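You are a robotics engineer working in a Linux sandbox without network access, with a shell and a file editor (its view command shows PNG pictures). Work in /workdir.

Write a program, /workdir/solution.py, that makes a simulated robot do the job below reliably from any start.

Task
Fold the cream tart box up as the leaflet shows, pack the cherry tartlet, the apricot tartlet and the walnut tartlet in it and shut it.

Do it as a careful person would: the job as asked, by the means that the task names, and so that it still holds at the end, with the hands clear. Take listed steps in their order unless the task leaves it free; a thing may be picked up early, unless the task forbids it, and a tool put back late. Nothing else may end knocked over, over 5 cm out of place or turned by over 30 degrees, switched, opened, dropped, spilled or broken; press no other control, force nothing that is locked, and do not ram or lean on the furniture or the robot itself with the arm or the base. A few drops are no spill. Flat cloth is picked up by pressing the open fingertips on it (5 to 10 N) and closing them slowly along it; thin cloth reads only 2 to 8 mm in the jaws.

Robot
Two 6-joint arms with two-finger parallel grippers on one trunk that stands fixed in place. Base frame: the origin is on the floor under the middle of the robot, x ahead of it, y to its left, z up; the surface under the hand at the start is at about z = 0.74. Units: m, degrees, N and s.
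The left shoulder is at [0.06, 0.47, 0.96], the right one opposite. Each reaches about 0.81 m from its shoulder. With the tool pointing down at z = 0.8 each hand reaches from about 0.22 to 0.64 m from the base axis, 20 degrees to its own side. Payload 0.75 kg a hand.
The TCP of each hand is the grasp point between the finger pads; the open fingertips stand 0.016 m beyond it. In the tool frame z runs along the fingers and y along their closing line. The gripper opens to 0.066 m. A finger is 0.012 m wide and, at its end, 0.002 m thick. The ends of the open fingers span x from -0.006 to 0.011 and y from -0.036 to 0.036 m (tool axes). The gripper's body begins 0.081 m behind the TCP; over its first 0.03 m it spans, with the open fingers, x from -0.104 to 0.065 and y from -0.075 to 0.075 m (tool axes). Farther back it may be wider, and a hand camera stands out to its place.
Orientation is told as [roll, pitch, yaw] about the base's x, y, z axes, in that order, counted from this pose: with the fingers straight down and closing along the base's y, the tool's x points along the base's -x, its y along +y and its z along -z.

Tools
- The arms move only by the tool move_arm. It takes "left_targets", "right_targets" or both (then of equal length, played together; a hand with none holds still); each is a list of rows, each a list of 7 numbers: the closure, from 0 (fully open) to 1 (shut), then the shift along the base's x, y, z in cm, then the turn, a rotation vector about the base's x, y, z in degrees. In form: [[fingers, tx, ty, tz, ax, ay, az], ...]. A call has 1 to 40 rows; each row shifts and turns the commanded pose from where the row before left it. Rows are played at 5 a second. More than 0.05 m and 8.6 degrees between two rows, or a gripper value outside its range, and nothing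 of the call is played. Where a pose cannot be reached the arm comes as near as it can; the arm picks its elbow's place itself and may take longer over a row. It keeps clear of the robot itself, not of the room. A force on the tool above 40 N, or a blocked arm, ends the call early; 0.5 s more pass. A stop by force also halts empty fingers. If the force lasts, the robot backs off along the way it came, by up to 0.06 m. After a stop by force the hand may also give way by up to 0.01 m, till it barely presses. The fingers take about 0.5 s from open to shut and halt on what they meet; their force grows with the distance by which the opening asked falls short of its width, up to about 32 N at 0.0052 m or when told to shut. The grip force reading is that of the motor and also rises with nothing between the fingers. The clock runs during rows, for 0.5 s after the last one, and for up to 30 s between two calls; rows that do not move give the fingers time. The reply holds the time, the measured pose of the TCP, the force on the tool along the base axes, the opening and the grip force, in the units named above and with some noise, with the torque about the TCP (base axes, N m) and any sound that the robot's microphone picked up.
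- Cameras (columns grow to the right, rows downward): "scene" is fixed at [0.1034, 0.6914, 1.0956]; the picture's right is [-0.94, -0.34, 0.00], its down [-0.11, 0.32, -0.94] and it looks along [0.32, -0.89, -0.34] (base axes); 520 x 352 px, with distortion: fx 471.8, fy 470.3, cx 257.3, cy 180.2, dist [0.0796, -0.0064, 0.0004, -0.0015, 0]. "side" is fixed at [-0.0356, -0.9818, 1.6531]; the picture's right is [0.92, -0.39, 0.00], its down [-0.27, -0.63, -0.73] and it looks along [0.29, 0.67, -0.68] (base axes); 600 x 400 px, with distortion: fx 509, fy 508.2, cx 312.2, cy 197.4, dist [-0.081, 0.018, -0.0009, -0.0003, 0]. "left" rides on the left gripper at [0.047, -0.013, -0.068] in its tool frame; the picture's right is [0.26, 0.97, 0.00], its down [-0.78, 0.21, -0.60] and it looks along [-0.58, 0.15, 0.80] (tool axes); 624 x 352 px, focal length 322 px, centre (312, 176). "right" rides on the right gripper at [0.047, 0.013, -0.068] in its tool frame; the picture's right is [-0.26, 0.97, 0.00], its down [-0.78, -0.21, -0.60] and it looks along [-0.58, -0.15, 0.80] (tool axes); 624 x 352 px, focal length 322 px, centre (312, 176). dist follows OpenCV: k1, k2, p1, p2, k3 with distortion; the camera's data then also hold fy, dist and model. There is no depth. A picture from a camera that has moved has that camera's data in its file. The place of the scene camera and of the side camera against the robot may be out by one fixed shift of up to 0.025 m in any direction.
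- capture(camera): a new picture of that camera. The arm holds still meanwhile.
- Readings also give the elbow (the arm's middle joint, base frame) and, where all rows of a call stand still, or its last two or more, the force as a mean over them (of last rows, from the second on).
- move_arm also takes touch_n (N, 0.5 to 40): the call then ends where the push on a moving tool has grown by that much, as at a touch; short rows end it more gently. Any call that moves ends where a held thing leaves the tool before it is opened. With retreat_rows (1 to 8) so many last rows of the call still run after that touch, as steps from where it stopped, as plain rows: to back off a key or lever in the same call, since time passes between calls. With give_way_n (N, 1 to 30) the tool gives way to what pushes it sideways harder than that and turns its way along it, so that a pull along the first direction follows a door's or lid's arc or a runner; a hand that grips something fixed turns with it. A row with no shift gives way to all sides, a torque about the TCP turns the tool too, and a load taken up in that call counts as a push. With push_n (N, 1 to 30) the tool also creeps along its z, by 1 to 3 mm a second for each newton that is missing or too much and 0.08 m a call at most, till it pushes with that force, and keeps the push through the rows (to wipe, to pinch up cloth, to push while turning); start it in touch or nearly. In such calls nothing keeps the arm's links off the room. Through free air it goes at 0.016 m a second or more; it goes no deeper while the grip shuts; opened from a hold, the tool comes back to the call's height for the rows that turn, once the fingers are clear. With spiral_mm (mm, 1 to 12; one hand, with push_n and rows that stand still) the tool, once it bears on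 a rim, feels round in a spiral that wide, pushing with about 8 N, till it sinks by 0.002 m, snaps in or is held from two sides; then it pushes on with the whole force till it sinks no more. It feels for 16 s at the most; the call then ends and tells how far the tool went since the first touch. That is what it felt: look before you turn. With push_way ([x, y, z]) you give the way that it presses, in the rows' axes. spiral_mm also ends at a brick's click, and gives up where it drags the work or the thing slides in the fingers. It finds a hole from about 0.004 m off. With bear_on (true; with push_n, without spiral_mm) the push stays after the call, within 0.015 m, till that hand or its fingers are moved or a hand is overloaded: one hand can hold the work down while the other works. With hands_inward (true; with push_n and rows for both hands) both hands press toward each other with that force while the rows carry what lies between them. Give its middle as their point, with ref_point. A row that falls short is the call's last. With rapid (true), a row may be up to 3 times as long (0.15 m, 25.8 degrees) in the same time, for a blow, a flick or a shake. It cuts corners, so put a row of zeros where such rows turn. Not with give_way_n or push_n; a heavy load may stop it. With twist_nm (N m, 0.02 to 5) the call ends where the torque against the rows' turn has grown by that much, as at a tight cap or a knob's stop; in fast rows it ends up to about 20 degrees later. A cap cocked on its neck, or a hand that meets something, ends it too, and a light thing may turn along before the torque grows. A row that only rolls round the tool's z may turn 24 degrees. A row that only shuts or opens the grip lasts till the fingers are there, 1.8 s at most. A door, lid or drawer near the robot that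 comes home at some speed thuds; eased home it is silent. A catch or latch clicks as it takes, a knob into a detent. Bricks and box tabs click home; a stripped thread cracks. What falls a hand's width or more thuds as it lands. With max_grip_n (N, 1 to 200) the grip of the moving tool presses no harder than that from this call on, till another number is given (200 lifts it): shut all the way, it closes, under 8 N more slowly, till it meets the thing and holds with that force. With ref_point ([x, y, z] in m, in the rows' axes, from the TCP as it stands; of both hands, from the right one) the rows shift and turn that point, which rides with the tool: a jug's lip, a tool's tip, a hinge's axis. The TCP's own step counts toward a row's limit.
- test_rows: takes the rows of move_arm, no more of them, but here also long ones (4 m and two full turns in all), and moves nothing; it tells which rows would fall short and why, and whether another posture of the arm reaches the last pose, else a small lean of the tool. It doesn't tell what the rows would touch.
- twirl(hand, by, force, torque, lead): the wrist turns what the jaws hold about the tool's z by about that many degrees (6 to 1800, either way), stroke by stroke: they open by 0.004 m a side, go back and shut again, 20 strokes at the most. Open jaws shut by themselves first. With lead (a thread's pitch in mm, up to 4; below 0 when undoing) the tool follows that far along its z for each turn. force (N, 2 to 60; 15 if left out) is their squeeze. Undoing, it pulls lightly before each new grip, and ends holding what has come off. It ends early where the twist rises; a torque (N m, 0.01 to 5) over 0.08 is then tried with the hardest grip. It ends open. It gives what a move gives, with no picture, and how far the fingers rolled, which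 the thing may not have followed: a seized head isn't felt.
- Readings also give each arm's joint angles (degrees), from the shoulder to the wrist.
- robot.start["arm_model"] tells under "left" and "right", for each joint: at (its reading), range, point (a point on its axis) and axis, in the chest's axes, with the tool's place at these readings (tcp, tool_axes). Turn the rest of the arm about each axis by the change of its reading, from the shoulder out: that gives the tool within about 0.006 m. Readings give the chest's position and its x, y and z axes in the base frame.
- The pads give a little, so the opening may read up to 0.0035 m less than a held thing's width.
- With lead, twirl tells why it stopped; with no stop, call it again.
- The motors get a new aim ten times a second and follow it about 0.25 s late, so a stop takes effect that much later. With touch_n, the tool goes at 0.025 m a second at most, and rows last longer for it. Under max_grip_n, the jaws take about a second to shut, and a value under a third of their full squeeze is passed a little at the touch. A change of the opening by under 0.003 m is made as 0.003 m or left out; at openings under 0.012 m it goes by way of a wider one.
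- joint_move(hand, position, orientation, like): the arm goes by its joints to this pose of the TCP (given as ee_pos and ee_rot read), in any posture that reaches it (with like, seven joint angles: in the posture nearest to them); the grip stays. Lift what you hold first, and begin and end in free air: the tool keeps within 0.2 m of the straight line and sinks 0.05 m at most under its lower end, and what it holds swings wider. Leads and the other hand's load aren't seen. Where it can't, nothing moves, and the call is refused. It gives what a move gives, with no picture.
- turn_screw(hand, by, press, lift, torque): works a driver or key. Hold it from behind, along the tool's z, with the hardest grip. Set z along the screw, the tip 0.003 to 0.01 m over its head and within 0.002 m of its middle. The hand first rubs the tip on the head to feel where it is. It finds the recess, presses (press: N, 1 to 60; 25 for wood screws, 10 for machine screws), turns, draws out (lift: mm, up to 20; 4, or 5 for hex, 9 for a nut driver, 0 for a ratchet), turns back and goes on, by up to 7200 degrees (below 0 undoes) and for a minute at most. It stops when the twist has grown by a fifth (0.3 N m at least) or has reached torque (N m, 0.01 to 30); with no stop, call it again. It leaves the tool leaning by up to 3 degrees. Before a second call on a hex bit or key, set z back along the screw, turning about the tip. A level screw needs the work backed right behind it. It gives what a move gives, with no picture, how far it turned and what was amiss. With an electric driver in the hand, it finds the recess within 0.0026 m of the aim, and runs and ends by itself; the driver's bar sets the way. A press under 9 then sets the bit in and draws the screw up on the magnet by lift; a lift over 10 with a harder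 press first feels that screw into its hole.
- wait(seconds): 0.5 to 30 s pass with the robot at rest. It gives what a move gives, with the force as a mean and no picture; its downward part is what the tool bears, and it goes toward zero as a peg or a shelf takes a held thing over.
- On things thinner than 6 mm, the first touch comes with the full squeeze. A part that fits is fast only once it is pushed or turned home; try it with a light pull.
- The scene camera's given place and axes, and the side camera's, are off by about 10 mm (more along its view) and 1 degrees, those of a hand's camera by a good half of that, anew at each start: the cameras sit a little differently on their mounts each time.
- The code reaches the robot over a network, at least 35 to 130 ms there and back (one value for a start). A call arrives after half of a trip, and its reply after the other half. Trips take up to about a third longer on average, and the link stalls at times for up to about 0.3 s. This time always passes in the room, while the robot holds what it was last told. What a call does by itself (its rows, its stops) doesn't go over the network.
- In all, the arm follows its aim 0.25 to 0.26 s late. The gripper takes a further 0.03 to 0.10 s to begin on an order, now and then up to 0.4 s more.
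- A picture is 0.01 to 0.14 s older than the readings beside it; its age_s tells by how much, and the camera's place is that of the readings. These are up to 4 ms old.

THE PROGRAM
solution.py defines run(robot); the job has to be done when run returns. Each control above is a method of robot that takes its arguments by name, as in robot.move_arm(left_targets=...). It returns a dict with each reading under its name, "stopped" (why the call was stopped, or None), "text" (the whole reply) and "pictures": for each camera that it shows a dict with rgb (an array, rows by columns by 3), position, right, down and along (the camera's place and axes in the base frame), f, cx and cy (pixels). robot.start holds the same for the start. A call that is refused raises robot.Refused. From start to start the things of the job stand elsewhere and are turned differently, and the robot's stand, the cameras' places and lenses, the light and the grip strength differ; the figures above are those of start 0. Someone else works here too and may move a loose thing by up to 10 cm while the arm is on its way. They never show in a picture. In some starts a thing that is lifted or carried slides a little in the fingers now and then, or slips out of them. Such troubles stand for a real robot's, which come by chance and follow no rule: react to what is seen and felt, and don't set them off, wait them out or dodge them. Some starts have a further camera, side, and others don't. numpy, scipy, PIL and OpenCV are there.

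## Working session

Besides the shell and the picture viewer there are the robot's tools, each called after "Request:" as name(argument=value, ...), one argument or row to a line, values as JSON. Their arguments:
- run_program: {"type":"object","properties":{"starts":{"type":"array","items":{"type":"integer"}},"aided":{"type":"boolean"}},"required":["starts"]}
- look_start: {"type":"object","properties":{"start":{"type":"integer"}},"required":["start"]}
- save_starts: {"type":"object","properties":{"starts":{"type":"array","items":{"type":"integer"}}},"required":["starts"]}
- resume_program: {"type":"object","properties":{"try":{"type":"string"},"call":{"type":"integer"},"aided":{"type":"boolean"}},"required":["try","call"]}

Start 0 reads:
clock: 0.0
left_ee_pos: [0.3919, 0.2346, 1.0189]
left_ee_rot: [0.7, 1.1, -0.2]
left_contact_force: [0.1, 0.0, -0.8]
left_ft_torque: [0.03, -0.01, 0.01]
left_finger_gap: 0.0659
left_grasp_force: 0.2
left_joint angles: [35.3, 10.4, 0.0, 84.6, 0.1, 86.4, 35.1]
left_elbow: [0.1521, 0.405, 1.244]
right_ee_pos: [0.2762, -0.0839, 1.0533]
right_ee_rot: [-1.1, 0.6, 0.3]
right_contact_force: [0.3, 0.2, 0.6]
right_ft_torque: [-0.02, 0.04, 0.01]
right_finger_gap: 0.0659
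right_grasp_force: 0.0
right_joint angles: [60.7, 17.7, 0.0, 67.5, 0.1, 96.1, 60.4]
right_elbow: [0.132, -0.341, 1.228]
chest position: [-0.0, 0.0002, 0.96]
chest axes: [[1.0, 0.0, 0.0], [0.0, 1.0, 0.0], [0.0, 0.0, 1.0]]
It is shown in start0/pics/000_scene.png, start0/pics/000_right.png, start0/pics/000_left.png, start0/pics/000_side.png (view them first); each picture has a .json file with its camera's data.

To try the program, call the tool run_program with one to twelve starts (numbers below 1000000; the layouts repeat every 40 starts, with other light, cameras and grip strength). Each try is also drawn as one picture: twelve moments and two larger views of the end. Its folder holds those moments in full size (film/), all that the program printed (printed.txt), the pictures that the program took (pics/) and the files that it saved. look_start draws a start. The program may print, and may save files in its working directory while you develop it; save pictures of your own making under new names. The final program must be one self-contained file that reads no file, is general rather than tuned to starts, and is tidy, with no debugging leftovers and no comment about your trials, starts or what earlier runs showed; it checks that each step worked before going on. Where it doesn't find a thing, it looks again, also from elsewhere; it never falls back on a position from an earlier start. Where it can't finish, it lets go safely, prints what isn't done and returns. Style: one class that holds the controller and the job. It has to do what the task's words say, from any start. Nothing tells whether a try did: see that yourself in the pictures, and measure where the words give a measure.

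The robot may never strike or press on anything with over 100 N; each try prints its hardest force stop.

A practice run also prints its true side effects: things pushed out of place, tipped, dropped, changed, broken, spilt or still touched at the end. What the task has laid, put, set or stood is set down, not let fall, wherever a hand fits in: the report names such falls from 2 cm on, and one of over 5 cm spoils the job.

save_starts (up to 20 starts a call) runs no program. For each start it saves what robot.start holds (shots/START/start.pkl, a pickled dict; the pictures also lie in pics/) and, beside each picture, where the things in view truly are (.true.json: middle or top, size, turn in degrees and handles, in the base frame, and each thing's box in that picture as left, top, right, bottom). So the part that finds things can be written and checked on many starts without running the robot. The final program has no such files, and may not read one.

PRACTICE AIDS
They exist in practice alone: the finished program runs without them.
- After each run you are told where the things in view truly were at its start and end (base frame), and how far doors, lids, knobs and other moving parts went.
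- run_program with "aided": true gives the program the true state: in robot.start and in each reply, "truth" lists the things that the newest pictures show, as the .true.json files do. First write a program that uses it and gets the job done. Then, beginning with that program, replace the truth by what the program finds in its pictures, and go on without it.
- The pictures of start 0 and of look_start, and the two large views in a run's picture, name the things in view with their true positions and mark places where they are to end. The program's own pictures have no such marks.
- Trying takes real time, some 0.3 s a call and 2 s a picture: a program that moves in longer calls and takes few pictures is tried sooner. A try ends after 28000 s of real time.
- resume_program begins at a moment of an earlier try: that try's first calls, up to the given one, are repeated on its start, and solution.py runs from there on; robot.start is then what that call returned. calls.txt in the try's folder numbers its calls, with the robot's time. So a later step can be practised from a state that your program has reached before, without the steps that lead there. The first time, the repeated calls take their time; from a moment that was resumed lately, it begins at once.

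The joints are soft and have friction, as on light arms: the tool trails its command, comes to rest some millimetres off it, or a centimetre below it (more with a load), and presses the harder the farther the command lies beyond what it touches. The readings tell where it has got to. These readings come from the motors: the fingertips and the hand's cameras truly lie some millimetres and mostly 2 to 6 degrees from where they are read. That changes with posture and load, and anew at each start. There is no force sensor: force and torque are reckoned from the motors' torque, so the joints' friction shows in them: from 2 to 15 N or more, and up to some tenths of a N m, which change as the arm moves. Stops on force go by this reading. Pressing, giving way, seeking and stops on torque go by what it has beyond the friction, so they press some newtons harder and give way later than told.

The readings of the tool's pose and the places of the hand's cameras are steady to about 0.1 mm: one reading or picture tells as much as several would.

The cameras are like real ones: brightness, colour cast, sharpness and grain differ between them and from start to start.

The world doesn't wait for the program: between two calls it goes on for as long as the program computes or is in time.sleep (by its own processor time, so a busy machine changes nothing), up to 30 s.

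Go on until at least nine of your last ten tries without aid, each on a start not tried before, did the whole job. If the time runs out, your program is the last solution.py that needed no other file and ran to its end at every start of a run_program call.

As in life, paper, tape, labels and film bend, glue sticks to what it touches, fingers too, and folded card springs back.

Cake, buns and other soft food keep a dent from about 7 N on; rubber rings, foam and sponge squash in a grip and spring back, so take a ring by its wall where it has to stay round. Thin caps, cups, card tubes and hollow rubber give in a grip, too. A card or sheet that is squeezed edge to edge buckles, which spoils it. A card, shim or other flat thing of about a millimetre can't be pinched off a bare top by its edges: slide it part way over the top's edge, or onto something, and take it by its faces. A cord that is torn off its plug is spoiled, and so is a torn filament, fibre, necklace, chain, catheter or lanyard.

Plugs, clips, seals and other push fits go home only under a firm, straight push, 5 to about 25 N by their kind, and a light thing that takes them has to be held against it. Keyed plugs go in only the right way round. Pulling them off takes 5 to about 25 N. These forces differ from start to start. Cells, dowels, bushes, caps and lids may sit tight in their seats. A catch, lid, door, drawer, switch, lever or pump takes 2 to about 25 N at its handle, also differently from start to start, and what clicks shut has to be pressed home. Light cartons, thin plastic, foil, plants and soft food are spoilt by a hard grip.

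```bash
cd /workdir && ls -laR . | head -60 && cat start0/pics/*.json && nproc && free -g && python3 -V
```

```text
.:
total 16
drwxr-xr-x  4 agent agent 4096 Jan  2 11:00 .
drwxr-xr-x 22 root  root  4096 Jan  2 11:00 ..
drwxr-xr-x  2 agent agent 4096 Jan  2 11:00 pics
drwxr-xr-x  3 agent agent 4096 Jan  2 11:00 start0

./pics:
total 8
drwxr-xr-x 2 agent agent 4096 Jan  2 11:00 .
drwxr-xr-x 4 agent agent 4096 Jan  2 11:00 ..

./start0:
total 12
drwxr-xr-x 3 agent agent 4096 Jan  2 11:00 .
drwxr-xr-x 4 agent agent 4096 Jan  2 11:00 ..
drwxr-xr-x 2 agent agent 4096 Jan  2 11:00 pics

./start0/pics:
total 1252
drwxr-xr-x 2 agent agent   4096 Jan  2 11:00 .
drwxr-xr-x 3 agent agent   4096 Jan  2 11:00 ..
-rw-r--r-- 1 agent agent    198 Jan  1  1970 000_left.json
-rw-r--r-- 1 agent agent 299236 Jan  1  1970 000_left.png
-rw-r--r-- 1 agent agent    201 Jan  1  1970 000_right.json
-rw-r--r-- 1 agent agent 287060 Jan  1  1970 000_right.png
-rw-r--r-- 1 agent agent    277 Jan  1  1970 000_scene.json
-rw-r--r-- 1 agent agent 286083 Jan  1  1970 000_scene.png
-rw-r--r-- 1 agent agent    275 Jan  1  1970 000_side.json
-rw-r--r-- 1 agent agent 374273 Jan  1  1970 000_side.png
{"position": [0.3449, 0.2188, 1.0875], "right": [-0.2531, 0.9672, 0.0176], "down": [0.7887, 0.1959, 0.5828], "along": [0.5604, 0.1614, -0.8124], "f": 322.3, "cx": 312.0, "cy": 176.0, "age_s": 0.128}{"position": [0.2296, -0.0707, 1.1209], "right": [0.2507, 0.9678, -0.0208], "down": [0.7843, -0.1904, 0.5905], "along": [0.5675, -0.1644, -0.8067], "f": 322.3, "cx": 312.0, "cy": 176.0, "age_s": 0.112}{"position": [0.1034, 0.6914, 1.0956], "right": [-0.9399, -0.3414, 0.0], "down": [-0.1144, 0.315, -0.9422], "along": [0.3217, -0.8856, -0.3351], "f": 471.8, "cx": 257.3, "cy": 180.2, "fy": 470.3, "dist": [0.0796, -0.0064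, 0.0004, -0.0015, 0], "model": "radial", "age_s": 0.097}{"position": [-0.0356, -0.9818, 1.6531], "right": [0.9203, -0.3911, 0.0], "down": [-0.2673, -0.629, -0.73], "along": [0.2855, 0.6719, -0.6834], "f": 509.0, "cx": 312.2, "cy": 197.4, "fy": 508.2, "dist": [-0.081, 0.018, -0.0009, -0.0003, 0], "model": "radial", "age_s": 0.128}2
               total        used        free      shared  buff/cache   available
Mem:               3           0           3           0           0           3
Swap:              0           0           0
Python 3.13.15
```

View /workdir/start0/pics/000_scene.png

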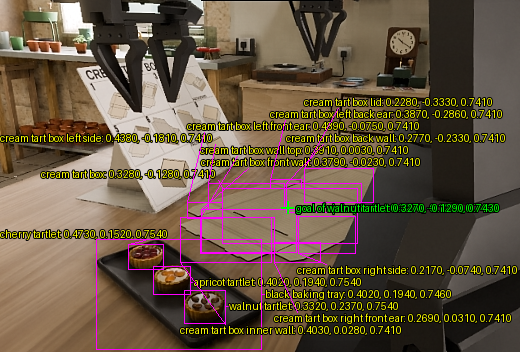

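View /workdir/start0/pics/000_right.png

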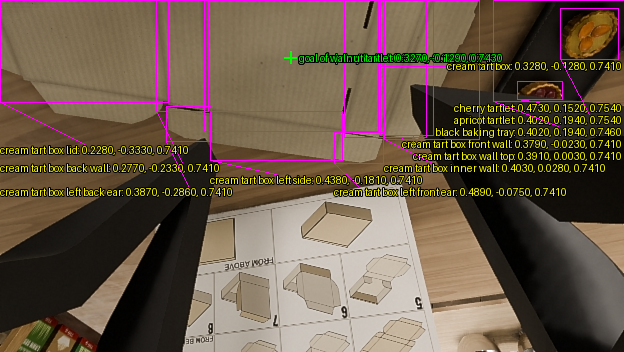

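View /workdir/start0/pics/000_left.png

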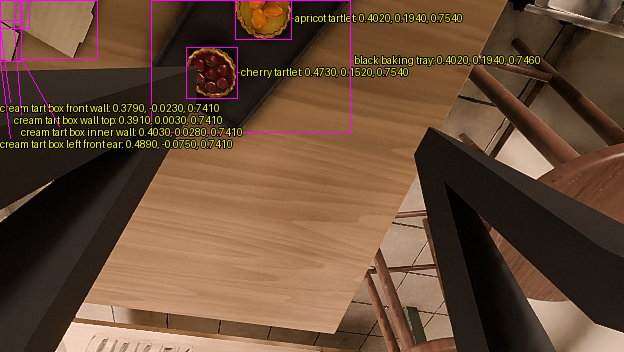

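View /workdir/start0/pics/000_side.png

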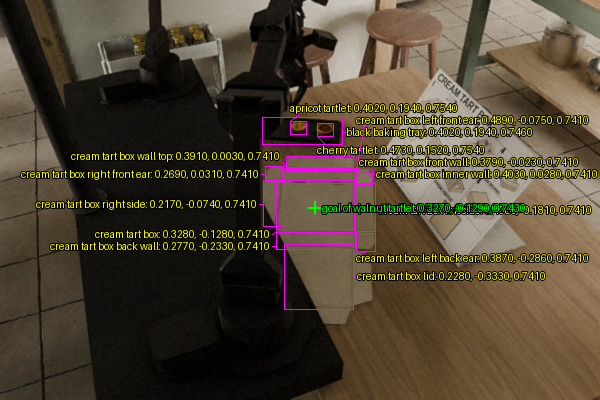

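Request:
save_starts(
  starts=[0,1,2,3,4,5,6,7,8,9,10,11,12,13,14,15,16,17,18,19],
)

```text
shots/0: start.pkl, pics/000_scene.true.json, pics/000_right.true.json, pics/000_left.true.json, pics/000_side.true.json
shots/1: start.pkl, pics/000_scene.true.json, pics/000_right.true.json, pics/000_left.true.json, pics/000_side.true.json
shots/2: start.pkl, pics/000_scene.true.json, pics/000_right.true.json, pics/000_left.true.json, pics/000_side.true.json
shots/3: start.pkl, pics/000_scene.true.json, pics/000_right.true.json, pics/000_left.true.json, pics/000_side.true.json
shots/4: start.pkl, pics/000_scene.true.json, pics/000_right.true.json, pics/000_left.true.json, pics/000_side.true.json
shots/5: start.pkl, pics/000_scene.true.json, pics/000_right.true.json, pics/000_left.true.json, pics/000_side.true.json
shots/6: start.pkl, pics/000_scene.true.json, pics/000_right.true.json, pics/000_left.true.json, pics/000_side.true.json
shots/7: start.pkl, pics/000_scene.true.json, pics/000_right.true.json, pics/000_left.true.json, pics/000_side.true.json
shots/8: start.pkl, pics/000_scene.true.json, pics/000_right.true.json, pics/000_left.true.json, pics/000_side.true.json
shots/9: start.pkl, pics/000_scene.true.json, pics/000_right.true.json, pics/000_left.true.json, pics/000_side.true.json
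shots/10: start.pkl, pics/000_scene.true.json, pics/000_right.true.json, pics/000_left.true.json, pics/000_side.true.json
shots/11: start.pkl, pics/000_scene.true.json, pics/000_right.true.json, pics/000_left.true.json, pics/000_side.true.json
shots/12: start.pkl, pics/000_scene.true.json, pics/000_right.true.json, pics/000_left.true.json, pics/000_side.true.json
shots/13: start.pkl, pics/000_scene.true.json, pics/000_right.true.json, pics/000_left.true.json, pics/000_side.true.json
shots/14: start.pkl, pics/000_scene.true.json, pics/000_right.true.json, pics/000_left.true.json, pics/000_side.true.json
shots/15: start.pkl, pics/000_scene.true.json, pics/000_right.true.json, pics/000_left.true.json, pics/000_side.true.json
shots/16: start.pkl, pics/000_scene.true.json, pics/000_right.true.json, pics/000_left.true.json, pics/000_side.true.json
shots/17: start.pkl, pics/000_scene.true.json, pics/000_right.true.json, pics/000_left.true.json, pics/000_side.true.json
shots/18: start.pkl, pics/000_scene.true.json, pics/000_right.true.json, pics/000_left.true.json, pics/000_side.true.json
shots/19: start.pkl, pics/000_scene.true.json, pics/000_right.true.json, pics/000_left.true.json, pics/000_side.true.json
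```

```bash
cd /workdir && ls shots/0 shots/0/pics && cat shots/0/pics/000_side.true.json && python3 -c "
import pickle
d=pickle.load(open('shots/0/start.pkl','rb'))
for k,v in d.items():
    if k=='pictures':
        for c,p in v.items(): print(c,{a:(b if a!='rgb' else b.shape) for a,b in p.items()})
    else: print(k,':',v)
"; pip list 2>/dev/null
```

```text
shots/0:
pics
start.pkl

shots/0/pics:
000_left.json
000_left.png
000_left.true.json
000_right.json
000_right.png
000_right.true.json
000_scene.json
000_scene.png
000_scene.true.json
000_side.json
000_side.png
000_side.true.json
{"time_s": 0.0, "things": [{"name": "cream tart box", "centre": [0.328, -0.128, 0.741], "size": [0.195, 0.183, 0.003], "yaw": 154.0, "tilt": 0, "foot_top_z": [0.74, 0.743], "box": [276, 180, 355, 232]}, {"name": "cherry tartlet", "centre": [0.473, 0.152, 0.754], "size": [0.05, 0.05, 0.019], "yaw": 62.0, "tilt": 0, "foot_top_z": [0.745, 0.764], "box": [317, 123, 333, 136]}, {"name": "cream tart box inside", "top": [0.327, -0.129, 0.743], "size": [0.168, 0.146], "yaw": 154.0}, {"name": "apricot tartlet", "centre": [0.402, 0.194, 0.754], "size": [0.05, 0.05, 0.019], "yaw": 102.0, "tilt": 0, "foot_top_z": [0.745, 0.764], "box": [290, 121, 306, 134]}, {"name": "walnut tartlet", "centre": [0.332, 0.237, 0.754], "size": [0.05, 0.05, 0.019], "yaw": 142.0, "tilt": 0, "foot_top_z": [0.745, 0.764]}, {"name": "black baking tray", "centre": [0.402, 0.194, 0.746], "size": [0.11, 0.26, 0.012], "yaw": 62.0, "tilt": 0, "foot_top_z": [0.74, 0.752], "box": [262, 117, 342, 144]}, {"name": "cream tart box right side", "centre": [0.217, -0.074, 0.741], "moves": "turns", "axis": [0.44, 0.9, 0.0], "pivot": [0.24, -0.085, 0.741], "now": 0.0, "shut_open": [90.0, 0.0], "box": [263, 180, 283, 226]}, {"name": "cream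 tart box right front ear", "centre": [0.269, 0.031, 0.741], "handles": [[0.282, 0.05, 0.741]], "moves": "turns", "axis": [0.9, -0.44, 0.0], "pivot": [0.255, 0.005, 0.741], "now": -0.0, "shut_open": [90.0, 0.0], "box": [265, 166, 283, 181]}, {"name": "cream tart box front wall", "centre": [0.379, -0.023, 0.741], "moves": "turns", "axis": [0.9, -0.44, 0.0], "pivot": [0.368, -0.045, 0.741], "now": -0.0, "shut_open": [90.0, 0.0], "box": [282, 168, 355, 183]}, {"name": "cream tart box wall top", "centre": [0.391, 0.003, 0.741], "moves": "turns", "axis": [0.9, -0.44, 0.0], "pivot": [0.389, 0.0, 0.741], "now": -0.0, "shut_open": [90.0, 0.0], "box": [286, 167, 353, 170]}, {"name": "cream tart box inner wall", "centre": [0.403, 0.028, 0.741], "handles": [[0.41, 0.043, 0.741]], "moves": "turns", "axis": [0.9, -0.44, 0.0], "pivot": [0.392, 0.006, 0.741], "now": -0.0, "shut_open": [90.0, 0.0], "box": [286, 156, 353, 169]}, {"name": "cream tart box back wall", "centre": [0.277, -0.233, 0.741], "moves": "turns", "axis": [-0.9, 0.44, 0.0], "pivot": [0.288, -0.21, 0.741], "now": -0.0, "shut_open": [90.0, 0.0], "box": [276, 229, 355, 249]}, {"name": "cream tart box left side", "centre": [0.438, -0.181, 0.741], "moves": "turns", "axis": [-0.44, -0.9, 0.0], "pivot": [0.415, -0.17, 0.741], "now": 0.0, "shut_open": [90.0, 0.0], "box": [354, 183, 375, 233]}, {"name": "cream tart box left front ear", "centre": [0.489, -0.075, 0.741], "handles": [[0.49, -0.051, 0.741]], "moves": "turns", "axis": [0.9, -0.44, 0.0], "pivot": [0.477, -0.102, 0.741], "now": -0.0, "shut_open": [90.0, 0.0], "box": [356, 169, 372, 184]}, {"name": "cream tart box left back ear", "centre": [0.387, -0.286, 0.741], "handles": [[0.369, -0.301, 0.741]], "moves": "turns", "axis": [-0.9, 0.44, 0.0], "pivot": [0.4, -0.261, 0.741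], "now": 0.0, "shut_open": [90.0, 0.0], "box": [356, 231, 375, 251]}, {"name": "cream tart box lid", "centre": [0.228, -0.333, 0.741], "moves": "turns", "axis": [-0.9, 0.44, 0.0], "pivot": [0.266, -0.255, 0.741], "now": -0.0, "shut_open": [90.0, 0.0], "box": [284, 244, 353, 309]}]}stopped : None
text : clock: 0.0
left_ee_pos: [0.3919, 0.2346, 1.0189]
left_ee_rot: [0.7, 1.1, -0.2]
left_contact_force: [0.1, 0.0, -0.8]
left_ft_torque: [0.03, -0.01, 0.01]
left_finger_gap: 0.0659
left_grasp_force: 0.2
left_joint angles: [35.3, 10.4, 0.0, 84.6, 0.1, 86.4, 35.1]
left_elbow: [0.1521, 0.405, 1.244]
right_ee_pos: [0.2762, -0.0839, 1.0533]
right_ee_rot: [-1.1, 0.6, 0.3]
right_contact_force: [0.3, 0.2, 0.6]
right_ft_torque: [-0.02, 0.04, 0.01]
right_finger_gap: 0.0659
right_grasp_force: 0.0
right_joint angles: [60.7, 17.7, 0.0, 67.5, 0.1, 96.1, 60.4]
right_elbow: [0.132, -0.341, 1.228]
chest position: [-0.0, 0.0002, 0.96]
chest axes: [[1.0, 0.0, 0.0], [0.0, 1.0, 0.0], [0.0, 0.0, 1.0]]
clock : 0.0
left_ee_pos : [0.3919, 0.2346, 1.0189]
left_ee_rot : [0.7, 1.1, -0.2]
left_contact_force : [0.1, 0.0, -0.8]
left_ft_torque : [0.03, -0.01, 0.01]
left_finger_gap : 0.0659
left_grasp_force : 0.2
left_joint angles : [35.3, 10.4, 0.0, 84.6, 0.1, 86.4, 35.1]
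left_elbow : [0.1521, 0.405, 1.244]
right_ee_pos : [0.2762, -0.0839, 1.0533]
right_ee_rot : [-1.1, 0.6, 0.3]
right_contact_force : [0.3, 0.2, 0.6]
right_ft_torque : [-0.02, 0.04, 0.01]
right_finger_gap : 0.0659
right_grasp_force : 0.0
right_joint angles : [60.7, 17.7, 0.0, 67.5, 0.1, 96.1, 60.4]
right_elbow : [0.132, -0.341, 1.228]
chest position : [-0.0, 0.0002, 0.96]
chest axes : [[1.0, 0.0, 0.0], [0.0, 1.0, 0.0], [0.0, 0.0, 1.0]]
scene {'position': array([0.1034, 0.6914, 1.0956]), 'right': array([-0.9399, -0.3414,  0.    ]), 'down': array([-0.1144,  0.315 , -0.9422]), 'along': array([ 0.3217, -0.8856, -0.3351]), 'f': 471.8, 'cx': 257.3, 'cy': 180.2, 'fy': 470.3, 'dist': array([ 0.0796, -0.0064,  0.0004, -0.0015,  0.    ]), 'model': 'radial', 'age_s': 0.097, 'rgb': (352, 520, 3)}
right {'position': array([ 0.2296, -0.0707,  1.1209]), 'right': array([ 0.2507,  0.9678, -0.0208]), 'down': array([ 0.7843, -0.1904,  0.5905]), 'along': array([ 0.5675, -0.1644, -0.8067]), 'f': 322.3, 'cx': 312.0, 'cy': 176.0, 'age_s': 0.112, 'rgb': (352, 624, 3)}
left {'position': array([0.3449, 0.2188, 1.0875]), 'right': array([-0.2531,  0.9672,  0.0176]), 'down': array([0.7887, 0.1959, 0.5828]), 'along': array([ 0.5604,  0.1614, -0.8124]), 'f': 322.3, 'cx': 312.0, 'cy': 176.0, 'age_s': 0.128, 'rgb': (352, 624, 3)}
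side {'position': array([-0.0356, -0.9818,  1.6531]), 'right': array([ 0.9203, -0.3911,  0.    ]), 'down': array([-0.2673, -0.629 , -0.73  ]), 'along': array([ 0.2855,  0.6719, -0.6834]), 'f': 509.0, 'cx': 312.2, 'cy': 197.4, 'fy': 508.2, 'dist': array([-0.081 ,  0.018 , -0.0009, -0.0003,  0.    ]), 'model': 'radial', 'age_s': 0.128, 'rgb': (400, 600, 3)}
arm_model : {'left': {'at': [35.28, 10.36, 0.01, 84.6, 0.15, 86.39, 35.06], 'range': [[-175.0, 175.0], [-104.0, 70.0], [0.0, 0.0], [2.0, 178.0], [-175.0, 175.0], [-105.0, 126.0], [-175.0, 175.0]], 'point': [[0.06, 0.47, -0.048], [0.06, 0.47, 0.0], [0.06, 0.47, 0.0], [0.1519, 0.405, 0.2844], [0.3145, 0.2899, 0.2671], [0.3958, 0.2324, 0.2585], [0.3937, 0.2336, 0.1538]], 'axis': [[0.0, 0.0, -1.0], [0.5776, 0.8163, 0.0], [0.0, 0.0, 0.0], [0.5776, 0.8163, 0.0], [-0.8133, 0.5754, 0.0865], [0.5774, 0.8164, -0.0026], [0.0207, -0.0115, 0.9997]], 'slides': [False, False, False, False, False, False, False], 'tcp': [0.3918, 0.2347, 0.0588], 'tool_axes': [[-0.9998, 0.0028, 0.02], [0.003, 0.9999, 0.0115], [-0.0199, 0.0115, -0.9997]]}, 'right': {'at': [60.73, 17.75, 0.0, 67.46, 0.05, 96.1, 60.38], 'range': [[-175.0, 175.0], [-104.0, 70.0], [0.0, 0.0], [2.0, 178.0], [-175.0, 175.0], [-105.0, 126.0], [-175.0, 175.0]], 'point': [[0.06, -0.47, -0.0481], [0.06, -0.47, 0.0], [0.06, -0.47, 0.0], [0.1324, -0.3408, 0.2676], [0.2299, -0.1669, 0.2843], [0.2786, -0.08, 0.2927], [0.2774, -0.082, 0.1879]], 'axis': [[0.0, 0.0, 1.0], [-0.8723, 0.4889, 0.0], [0.0, 0.0, 0.0], [-0.8723, 0.4889, 0.0], [0.4872, 0.8693, 0.0836], [-0.8724, 0.4889, 0.0009], [-0.012, -0.0194, -0.9997]], 'slides': [False, False, False, False, False, False, False], 'tcp': [0.2763, -0.0839, 0.093], 'tool_axes': [[-0.9999, -0.0053, 0.0113], [-0.0055, 0.9998, -0.0194], [-0.0112, -0.0194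, -0.9997]]}}
```

Request:
save_starts(
  starts=[20,21,22,23,24,25,26,27,28,29,30,31,32,33,34,35,36,37,38,39],
)

```text
shots/20: start.pkl, pics/000_scene.true.json, pics/000_right.true.json, pics/000_left.true.json, pics/000_side.true.json
shots/21: start.pkl, pics/000_scene.true.json, pics/000_right.true.json, pics/000_left.true.json, pics/000_side.true.json
shots/22: start.pkl, pics/000_scene.true.json, pics/000_right.true.json, pics/000_left.true.json, pics/000_side.true.json
shots/23: start.pkl, pics/000_scene.true.json, pics/000_right.true.json, pics/000_left.true.json, pics/000_side.true.json
shots/24: start.pkl, pics/000_scene.true.json, pics/000_right.true.json, pics/000_left.true.json, pics/000_side.true.json
shots/25: start.pkl, pics/000_scene.true.json, pics/000_right.true.json, pics/000_left.true.json, pics/000_side.true.json
shots/26: start.pkl, pics/000_scene.true.json, pics/000_right.true.json, pics/000_left.true.json, pics/000_side.true.json
shots/27: start.pkl, pics/000_scene.true.json, pics/000_right.true.json, pics/000_left.true.json, pics/000_side.true.json
shots/28: start.pkl, pics/000_scene.true.json, pics/000_right.true.json, pics/000_left.true.json, pics/000_side.true.json
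shots/29: start.pkl, pics/000_scene.true.json, pics/000_right.true.json, pics/000_left.true.json, pics/000_side.true.json
shots/30: start.pkl, pics/000_scene.true.json, pics/000_right.true.json, pics/000_left.true.json, pics/000_side.true.json
shots/31: start.pkl, pics/000_scene.true.json, pics/000_right.true.json, pics/000_left.true.json, pics/000_side.true.json
shots/32: start.pkl, pics/000_scene.true.json, pics/000_right.true.json, pics/000_left.true.json, pics/000_side.true.json
shots/33: start.pkl, pics/000_scene.true.json, pics/000_right.true.json, pics/000_left.true.json, pics/000_side.true.json
shots/34: start.pkl, pics/000_scene.true.json, pics/000_right.true.json, pics/000_left.true.json, pics/000_side.true.json
shots/35: start.pkl, pics/000_scene.true.json, pics/000_right.true.json, pics/000_left.true.json, pics/000_side.true.json
shots/36: start.pkl, pics/000_scene.true.json, pics/000_right.true.json, pics/000_left.true.json, pics/000_side.true.json
shots/37: start.pkl, pics/000_scene.true.json, pics/000_right.true.json, pics/000_left.true.json, pics/000_side.true.json
shots/38: start.pkl, pics/000_scene.true.json, pics/000_right.true.json, pics/000_left.true.json, pics/000_side.true.json
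shots/39: start.pkl, pics/000_scene.true.json, pics/000_right.true.json, pics/000_left.true.json, pics/000_side.true.json
```

```bash
cd /workdir && mkdir -p dev v && cat > dev/summ.py <<'E'
import json,glob,pickle,numpy as np
for s in range(40):
    T={}
    for f in glob.glob(f'shots/{s}/pics/*.true.json'):
        for t in json.load(open(f))['things']: T[t['name']]=t
    d=pickle.load(open(f'shots/{s}/start.pkl','rb'))
    b=T.get('cream tart box'); tr=T.get('black baking tray'); ins=T.get('cream tart box inside')
    print(s,b['centre'],b['size'],b['yaw'],ins['size'],'tray',tr['centre'][:2],tr['yaw'],list(d['pictures'].keys())[3:],np.round(d['pictures']['scene']['position'],2), [k for k in T if 'cream' not in k and 'tartlet' not in k and 'tray' not in k])
E
python3 dev/summ.py
```

```text
0 [0.328, -0.128, 0.741] [0.195, 0.183, 0.003] 154.0 [0.168, 0.146] tray [0.402, 0.194] 62.0 ['side'] [0.1  0.69 1.1 ] []
1 [0.404, -0.075, 0.741] [0.195, 0.183, 0.003] 177.0 [0.168, 0.146] tray [0.457, 0.292] -16.0 ['side'] [ 0.1  -0.84  1.07] []
2 [0.457, -0.129, 0.741] [0.195, 0.183, 0.003] 152.0 [0.168, 0.146] tray [0.386, 0.202] 10.0 ['side'] [0.17 0.78 1.09] []Traceback (most recent call last):
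  File "/workdir/dev/summ.py", line 8, in <module>
    print(s,b['centre'],b['size'],b['yaw'],ins['size'],'tray',tr['centre'][:2],tr['yaw'],list(d['pictures'].keys())[3:],np.round(d['pictures']['scene']['position'],2), [k for k in T if 'cream' not in k and 'tartlet' not in k and 'tray' not in k])
                                                              ~~^^^^^^^^^^
TypeError: 'NoneType' object is not subscriptable
```

```bash
cd /workdir && python3 -c "
import cv2,numpy as np
a=cv2.imread('shots/0/pics/000_scene.png');cv2.imwrite('v/a.png',cv2.resize(a,None,fx=2.5,fy=2.5,interpolation=cv2.INTER_CUBIC))
a=cv2.imread('shots/0/pics/000_right.png');cv2.imwrite('v/b.png',cv2.resize(a[::-1,::-1],None,fx=2,fy=2,interpolation=cv2.INTER_CUBIC))
"
```

```text
(no output)
```

View /workdir/v/a.png

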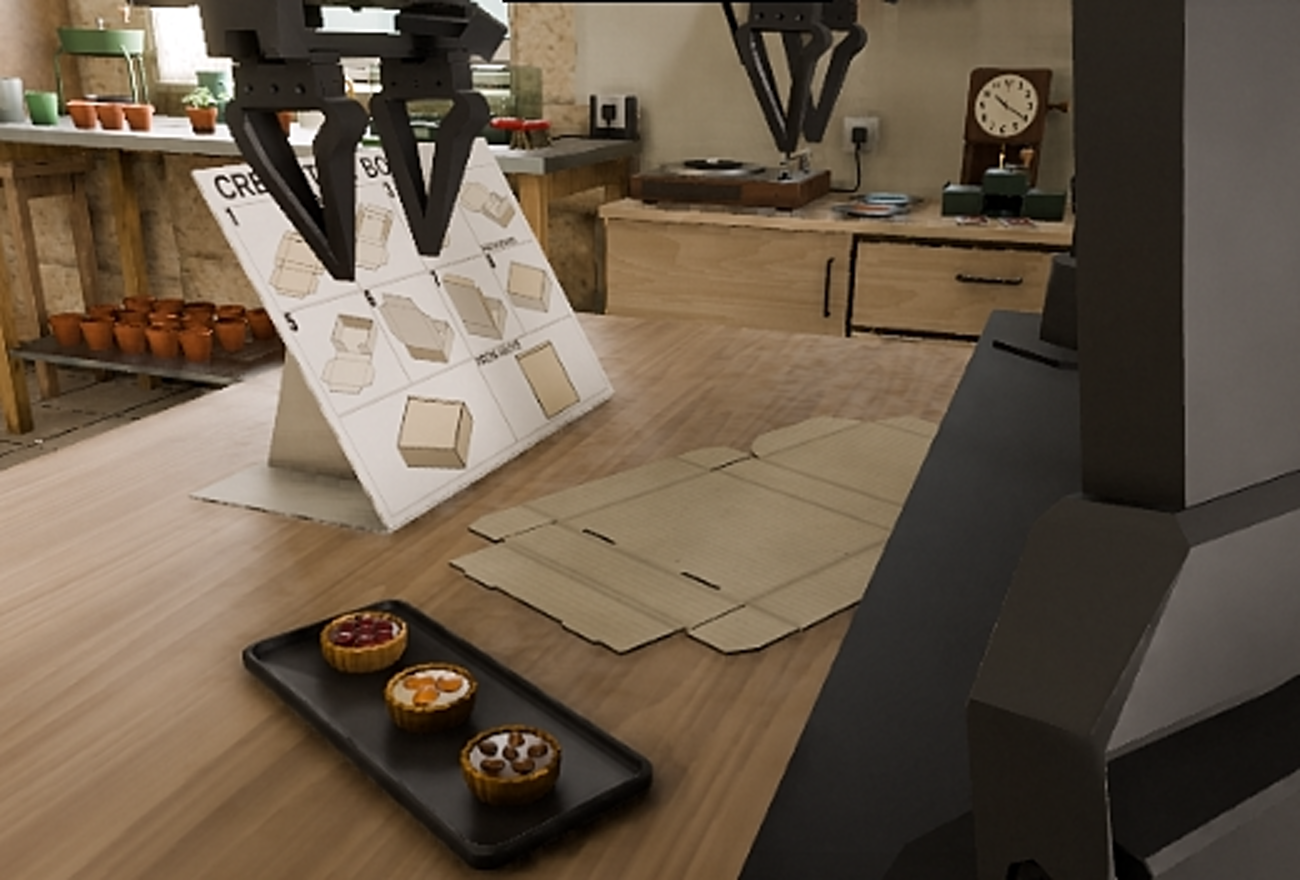

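View /workdir/v/b.png

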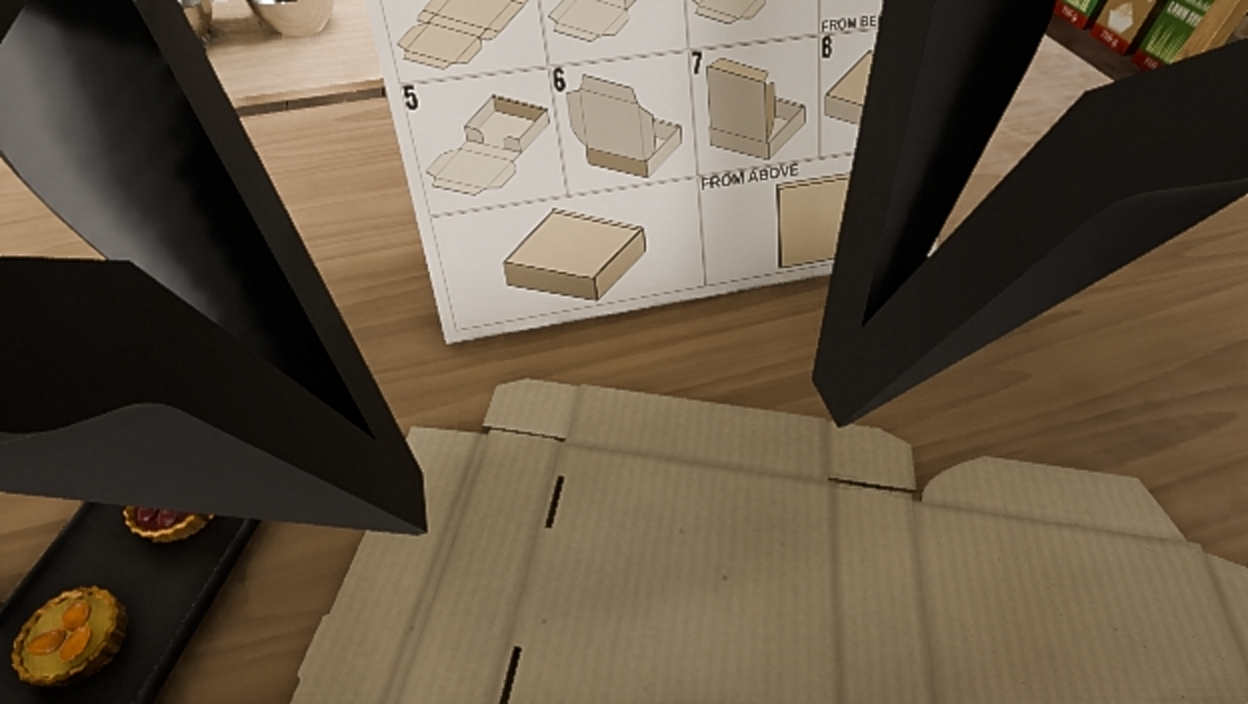

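```bash
cd /workdir && cat > dev/summ.py <<'E'
import json,glob,pickle,numpy as np
for s in range(40):
    T={}
    for f in glob.glob(f'shots/{s}/pics/*.true.json'):
        for t in json.load(open(f))['things']: T[t['name']]=t
    d=pickle.load(open(f'shots/{s}/start.pkl','rb'))
    b=T.get('cream tart box'); tr=[T[k] for k in T if 'tray' in k]; ins=T.get('cream tart box inside')
    print(s,b['centre'],b['size'][:2],b['yaw'],'tray',[(t['centre'][:2],t['yaw']) for t in tr],list(d['pictures'].keys())[3:],np.round(d['pictures']['scene']['position'],2), [k for k in T if 'cream' not in k and 'tartlet' not in k and k!='black baking tray'], [k[:3] for k in T if 'tartlet' in k])
E
python3 dev/summ.py; python3 - <<'E'
import json,glob
names={}
for s in range(40):
    for f in glob.glob(f'/workdir/shots/{s}/pics/*.true.json'):
        for t in json.load(open(f))['things']: names.setdefault(t['name'],[]).append(s)
for k,v in names.items(): print(k,len(set(v)))
E
```

```text
0 [0.328, -0.128, 0.741] [0.195, 0.183] 154.0 tray [([0.402, 0.194], 62.0)] ['side'] [0.1  0.69 1.1 ] [] ['che', 'apr', 'wal']
1 [0.404, -0.075, 0.741] [0.195, 0.183] 177.0 tray [([0.457, 0.292], -16.0)] ['side'] [ 0.1  -0.84  1.07] [] ['che', 'apr', 'wal']
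2 [0.457, -0.129, 0.741] [0.195, 0.183] 152.0 tray [([0.386, 0.202], 10.0)] ['side'] [0.17 0.78 1.09] [] ['che', 'apr', 'wal']
3 [0.431, -0.095, 0.741] [0.195, 0.183] -165.0 tray [] ['side'] [ 0.1  -0.86  1.07] ['lid'] ['che', 'apr', 'wal']
4 [0.335, -0.226, 0.741] [0.195, 0.183] -178.0 tray [([0.449, 0.126], -30.0)] ['side'] [0.2  0.65 1.17] [] ['che', 'apr', 'wal']
5 [0.371, -0.01, 0.741] [0.195, 0.183] -178.0 tray [] ['side'] [0.03 0.82 1.2 ] [] ['che', 'apr', 'wal']
6 [0.347, -0.028, 0.741] [0.195, 0.183] 178.0 tray [([0.351, 0.335], 125.0)] ['side'] [-0.02  0.81  1.18] [] ['che', 'apr', 'wal']
7 [0.366, -0.06, 0.741] [0.195, 0.183] -172.0 tray [([0.484, 0.294], 108.0)] ['side'] [ 0.15 -0.85  1.04] [] ['che', 'apr', 'wal']
8 [0.391, -0.061, 0.741] [0.195, 0.183] 169.0 tray [([0.492, 0.242], -110.0)] ['side'] [ 0.13 -0.79  1.23] [] ['che', 'apr', 'wal']
9 [0.328, -0.179, 0.741] [0.195, 0.183] -174.0 tray [([0.447, 0.188], 158.0)] ['side'] [0.12 0.67 1.27] [] ['che', 'apr', 'wal']
10 [0.294, -0.063, 0.741] [0.195, 0.183] -166.0 tray [([0.362, 0.316], -171.0)] ['side'] [0.42 0.91 1.13] [] ['che', 'apr', 'wal']
11 [0.36, -0.056, 0.741] [0.195, 0.183] -161.0 tray [([0.268, 0.309], -28.0)] ['side'] [ 0.81 -1.11  1.32] [] ['che', 'apr', 'wal']
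12 [0.355, -0.055, 0.741] [0.195, 0.183] 176.0 tray [([0.367, 0.271], -106.0)] ['side'] [0.92 0.57 1.13] [] ['che', 'apr', 'wal']
13 [0.334, -0.039, 0.741] [0.195, 0.183] 173.0 tray [([0.377, 0.295], 22.0)] ['side'] [-0.13  1.07  1.37] [] ['che', 'apr', 'wal']
14 [0.452, -0.236, 0.741] [0.195, 0.183] -179.0 tray [([0.443, 0.107], 159.0)] ['side'] [ 0.29 -1.03  1.06] [] ['che', 'apr', 'wal']
15 [0.47, -0.164, 0.741] [0.195, 0.183] 167.0 tray [([0.43, 0.114], -93.0)] ['side'] [0.41 0.64 1.2 ] [] ['che', 'apr', 'wal']
16 [0.354, -0.139, 0.741] [0.195, 0.183] -176.0 tray [([0.341, 0.202], 43.0)] ['side'] [0.14 0.74 1.15] ['tart box leaflet'] ['che', 'apr', 'wal']
17 [0.416, -0.072, 0.741] [0.195, 0.183] 166.0 tray [([0.564, 0.233], 55.0)] ['side'] [ 0.05 -1.16  1.17] [] ['che', 'apr', 'wal']
18 [0.344, -0.158, 0.741] [0.195, 0.183] 174.0 tray [([0.433, 0.177], 164.0)] ['side'] [0.15 0.67 1.2 ] [] ['che', 'apr', 'wal']
19 [0.338, -0.055, 0.741] [0.195, 0.183] 163.0 tray [([0.413, 0.284], 113.0)] ['side'] [ 0.19 -0.82  1.2 ] [] ['che', 'apr', 'wal']
20 [0.331, -0.157, 0.741] [0.195, 0.183] 168.0 tray [([0.364, 0.136], -115.0)] ['side'] [ 0.24 -0.94  1.18] ['tart box leaflet'] ['che', 'apr', 'wal']
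21 [0.355, -0.15, 0.741] [0.195, 0.183] -173.0 tray [([0.462, 0.133], 77.0)] ['side'] [ 0.39 -0.96  1.15] [] ['che', 'apr', 'wal']
22 [0.463, -0.11, 0.741] [0.195, 0.183] 178.0 tray [([0.39, 0.249], -147.0)] ['side'] [0.28 0.82 1.25] [] ['che', 'apr', 'wal']
23 [0.34, -0.067, 0.741] [0.195, 0.183] 169.0 tray [([0.4, 0.291], -161.0)] ['side'] [0.12 0.85 1.08] [] ['che', 'apr', 'wal']
24 [0.346, -0.061, 0.741] [0.195, 0.183] -166.0 tray [([0.312, 0.25], 121.0)] ['side'] [ 0.06 -0.86  1.21] [] ['che', 'apr', 'wal']
25 [0.317, -0.168, 0.741] [0.195, 0.183] 179.0 tray [([0.42, 0.161], 55.0)] ['side'] [ 0.05 -1.23  1.31] [] ['che', 'apr', 'wal']
26 [0.327, -0.161, 0.741] [0.195, 0.183] 177.0 tray [([0.301, 0.179], 133.0)] ['side'] [-0.28  0.43  1.25] ['tart box leaflet'] ['che', 'apr', 'wal']
27 [0.469, -0.057, 0.741] [0.195, 0.183] 180.0 tray [] ['side'] [ 0.26 -0.86  1.07] [] ['che', 'apr', 'wal']
28 [0.358, -0.039, 0.741] [0.195, 0.183] 164.0 tray [([0.377, 0.236], 95.0)] ['side'] [ 0.6  -0.79  1.09] [] ['che', 'apr', 'wal']
29 [0.366, -0.125, 0.741] [0.195, 0.183] 174.0 tray [([0.374, 0.15], -83.0)] ['side'] [ 0.26 -0.94  1.05] [] ['che', 'apr', 'wal']
30 [0.39, -0.19, 0.741] [0.195, 0.183] -180.0 tray [([0.443, 0.154], -19.0)] ['side'] [0.19 0.68 1.17] [] ['che', 'apr', 'wal']
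31 [0.357, -0.037, 0.741] [0.195, 0.183] -164.0 tray [([0.291, 0.302], -12.0)] ['side'] [ 0.11 -1.16  1.37] [] ['che', 'apr', 'wal']
32 [0.417, -0.155, 0.741] [0.195, 0.183] 169.0 tray [] ['side'] [ 0.26 -0.88  1.26] [] ['che', 'apr', 'wal']
33 [0.332, -0.11, 0.741] [0.195, 0.183] -169.0 tray [([0.382, 0.179], 57.0)] ['side'] [0.11 0.7  1.13] [] ['che', 'apr', 'wal']
34 [0.293, -0.166, 0.741] [0.195, 0.183] 179.0 tray [([0.375, 0.192], 132.0)] ['side'] [ 0.16 -0.9   1.23] [] ['che', 'apr', 'wal']
35 [0.395, -0.072, 0.741] [0.195, 0.183] -170.0 tray [] ['side'] [0.09 0.74 1.23] [] ['che', 'apr', 'wal']
36 [0.399, -0.137, 0.741] [0.195, 0.183] 170.0 tray [([0.462, 0.192], 61.0)] ['side'] [ 0.24 -0.92  1.1 ] [] ['che', 'apr', 'wal']
37 [0.343, -0.172, 0.741] [0.195, 0.183] 171.0 tray [([0.382, 0.215], -177.0)] ['side'] [ 0.24 -0.97  1.16] [] ['che', 'apr', 'wal']
38 [0.34, -0.15, 0.741] [0.195, 0.183] 175.0 tray [([0.31, 0.166], -83.0)] ['side'] [ 0.15 -0.94  1.15] [] ['che', 'apr', 'wal']
39 [0.352, -0.115, 0.741] [0.195, 0.183] 166.0 tray [] ['side'] [0.29 0.64 1.22] [] ['che', 'apr', 'wal']
cream tart box 40
cherry tartlet 40
cream tart box inside 40
apricot tartlet 40
walnut tartlet 40
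black baking tray 34
cream tart box right side 40
cream tart box right front ear 39
cream tart box front wall 40
cream tart box wall top 40
cream tart box inner wall 38
cream tart box back wall 40
cream tart box left side 39
cream tart box left front ear 30
cream tart box left back ear 36
cream tart box lid 12
cream tart box right back ear 38
cream tart box right lid wing 10
lid 1
tart box leaflet 3
```

```bash
cd /workdir && cat > dev/mont.py <<'E'
import cv2,numpy as np,sys
def mont(files,out,cols=4,w=480,labels=None):
    ims=[]
    for i,f in enumerate(files):
        a=cv2.imread(f) if isinstance(f,str) else f
        h=int(w*0.667)
        s=min(w/a.shape[1],h/a.shape[0]); a=cv2.resize(a,None,fx=s,fy=s,interpolation=cv2.INTER_AREA if s<1 else cv2.INTER_CUBIC)
        c=np.zeros((h,w,3),np.uint8); c[:a.shape[0],:a.shape[1]]=a[:h,:w]
        cv2.putText(c,str(labels[i] if labels else i),(4,18),0,0.6,(0,255,255),2)
        ims.append(c)
    while len(ims)%cols: ims.append(np.zeros_like(ims[0]))
    cv2.imwrite(out,np.vstack([np.hstack(ims[i:i+cols]) for i in range(0,len(ims),cols)]))
E
python3 -c "
import sys;sys.path.insert(0,'dev')
from mont import *
mont([f'shots/{s}/pics/000_scene.png' for s in range(20)],'v/a.png',4,480,list(range(20)))
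mont([f'shots/{s}/pics/000_side.png' for s in range(20)],'v/b.png',4,480,list(range(20)))
"
python3 - <<'E'
import json,glob
for s in (1,3,16,25):
  T={}
  for f in glob.glob(f'/workdir/shots/{s}/pics/*.true.json'):
    for t in json.load(open(f))['things']: T[t['name']]=t
  for k,t in T.items():
    t.pop('box',None)
    if s==25 or k in('lid','tart box leaflet'): print(s,t)
E
```

```text
3 {'name': 'lid', 'centre': [0.285, 0.95, 0.773], 'size': [0.04, 0.04, 0.015], 'yaw': 92.0, 'tilt': 0, 'foot_top_z': [0.765, 0.78]}
16 {'name': 'tart box leaflet', 'centre': [0.632, -0.087, 0.873], 'size': [0.42, 0.193, 0.265], 'yaw': -94.0, 'tilt': 0, 'foot_top_z': [0.74, 1.005]}
25 {'name': 'cream tart box', 'centre': [0.317, -0.168, 0.741], 'size': [0.195, 0.183, 0.003], 'yaw': 179.0, 'tilt': 0, 'foot_top_z': [0.74, 0.743]}
25 {'name': 'cherry tartlet', 'centre': [0.485, 0.111, 0.754], 'size': [0.05, 0.05, 0.019], 'yaw': 55.0, 'tilt': 0, 'foot_top_z': [0.745, 0.764]}
25 {'name': 'cream tart box inside', 'top': [0.317, -0.169, 0.743], 'size': [0.168, 0.146], 'yaw': 179.0}
25 {'name': 'apricot tartlet', 'centre': [0.42, 0.161, 0.754], 'size': [0.05, 0.05, 0.019], 'yaw': 95.0, 'tilt': 0, 'foot_top_z': [0.745, 0.764]}
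25 {'name': 'walnut tartlet', 'centre': [0.355, 0.211, 0.754], 'size': [0.05, 0.05, 0.019], 'yaw': 135.0, 'tilt': 0, 'foot_top_z': [0.745, 0.764]}
25 {'name': 'cream tart box front wall', 'centre': [0.319, -0.051, 0.741], 'moves': 'turns', 'axis': [1.0, -0.02, 0.0], 'pivot': [0.319, -0.076, 0.741], 'now': -0.0, 'shut_open': [90.0, 0.0]}
25 {'name': 'cream tart box wall top', 'centre': [0.32, -0.022, 0.741], 'moves': 'turns', 'axis': [1.0, -0.02, 0.0], 'pivot': [0.32, -0.026, 0.741], 'now': -0.0, 'shut_open': [90.0, 0.0]}
25 {'name': 'cream tart box left side', 'centre': [0.44, -0.17, 0.741], 'moves': 'turns', 'axis': [-0.02, -1.0, 0.0], 'pivot': [0.414, -0.17, 0.741], 'now': 0.0, 'shut_open': [90.0, 0.0]}
25 {'name': 'cream tart box inner wall', 'centre': [0.321, 0.005, 0.741], 'handles': [[0.321, 0.022, 0.741]], 'moves': 'turns', 'axis': [1.0, -0.02, 0.0], 'pivot': [0.32, -0.019, 0.741], 'now': 0.0, 'shut_open': [90.0, 0.0]}
25 {'name': 'cream tart box left front ear', 'centre': [0.442, -0.053, 0.741], 'handles': [[0.432, -0.03, 0.741]], 'moves': 'turns', 'axis': [1.0, -0.02, 0.0], 'pivot': [0.442, -0.082, 0.741], 'now': -0.0, 'shut_open': [90.0, 0.0]}
25 {'name': 'black baking tray', 'centre': [0.42, 0.161, 0.746], 'size': [0.11, 0.26, 0.012], 'yaw': 55.0, 'tilt': 0, 'foot_top_z': [0.74, 0.752]}
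25 {'name': 'cream tart box right side', 'centre': [0.194, -0.165, 0.741], 'moves': 'turns', 'axis': [0.02, 1.0, 0.0], 'pivot': [0.22, -0.166, 0.741], 'now': 0.0, 'shut_open': [90.0, 0.0]}
25 {'name': 'cream tart box right front ear', 'centre': [0.197, -0.048, 0.741], 'handles': [[0.202, -0.025, 0.741]], 'moves': 'turns', 'axis': [1.0, -0.02, 0.0], 'pivot': [0.196, -0.077, 0.741], 'now': -0.0, 'shut_open': [90.0, 0.0]}
25 {'name': 'cream tart box back wall', 'centre': [0.315, -0.284, 0.741], 'moves': 'turns', 'axis': [-1.0, 0.02, 0.0], 'pivot': [0.315, -0.259, 0.741], 'now': -0.0, 'shut_open': [90.0, 0.0]}
25 {'name': 'cream tart box left back ear', 'centre': [0.437, -0.286, 0.741], 'handles': [[0.427, -0.308, 0.741]], 'moves': 'turns', 'axis': [-1.0, 0.02, 0.0], 'pivot': [0.438, -0.258, 0.741], 'now': 0.0, 'shut_open': [90.0, 0.0]}
25 {'name': 'cream tart box right back ear', 'centre': [0.192, -0.281, 0.741], 'handles': [[0.196, -0.303, 0.741]], 'moves': 'turns', 'axis': [-1.0, 0.02, 0.0], 'pivot': [0.192, -0.253, 0.741], 'now': 0.0, 'shut_open': [90.0, 0.0]}
```

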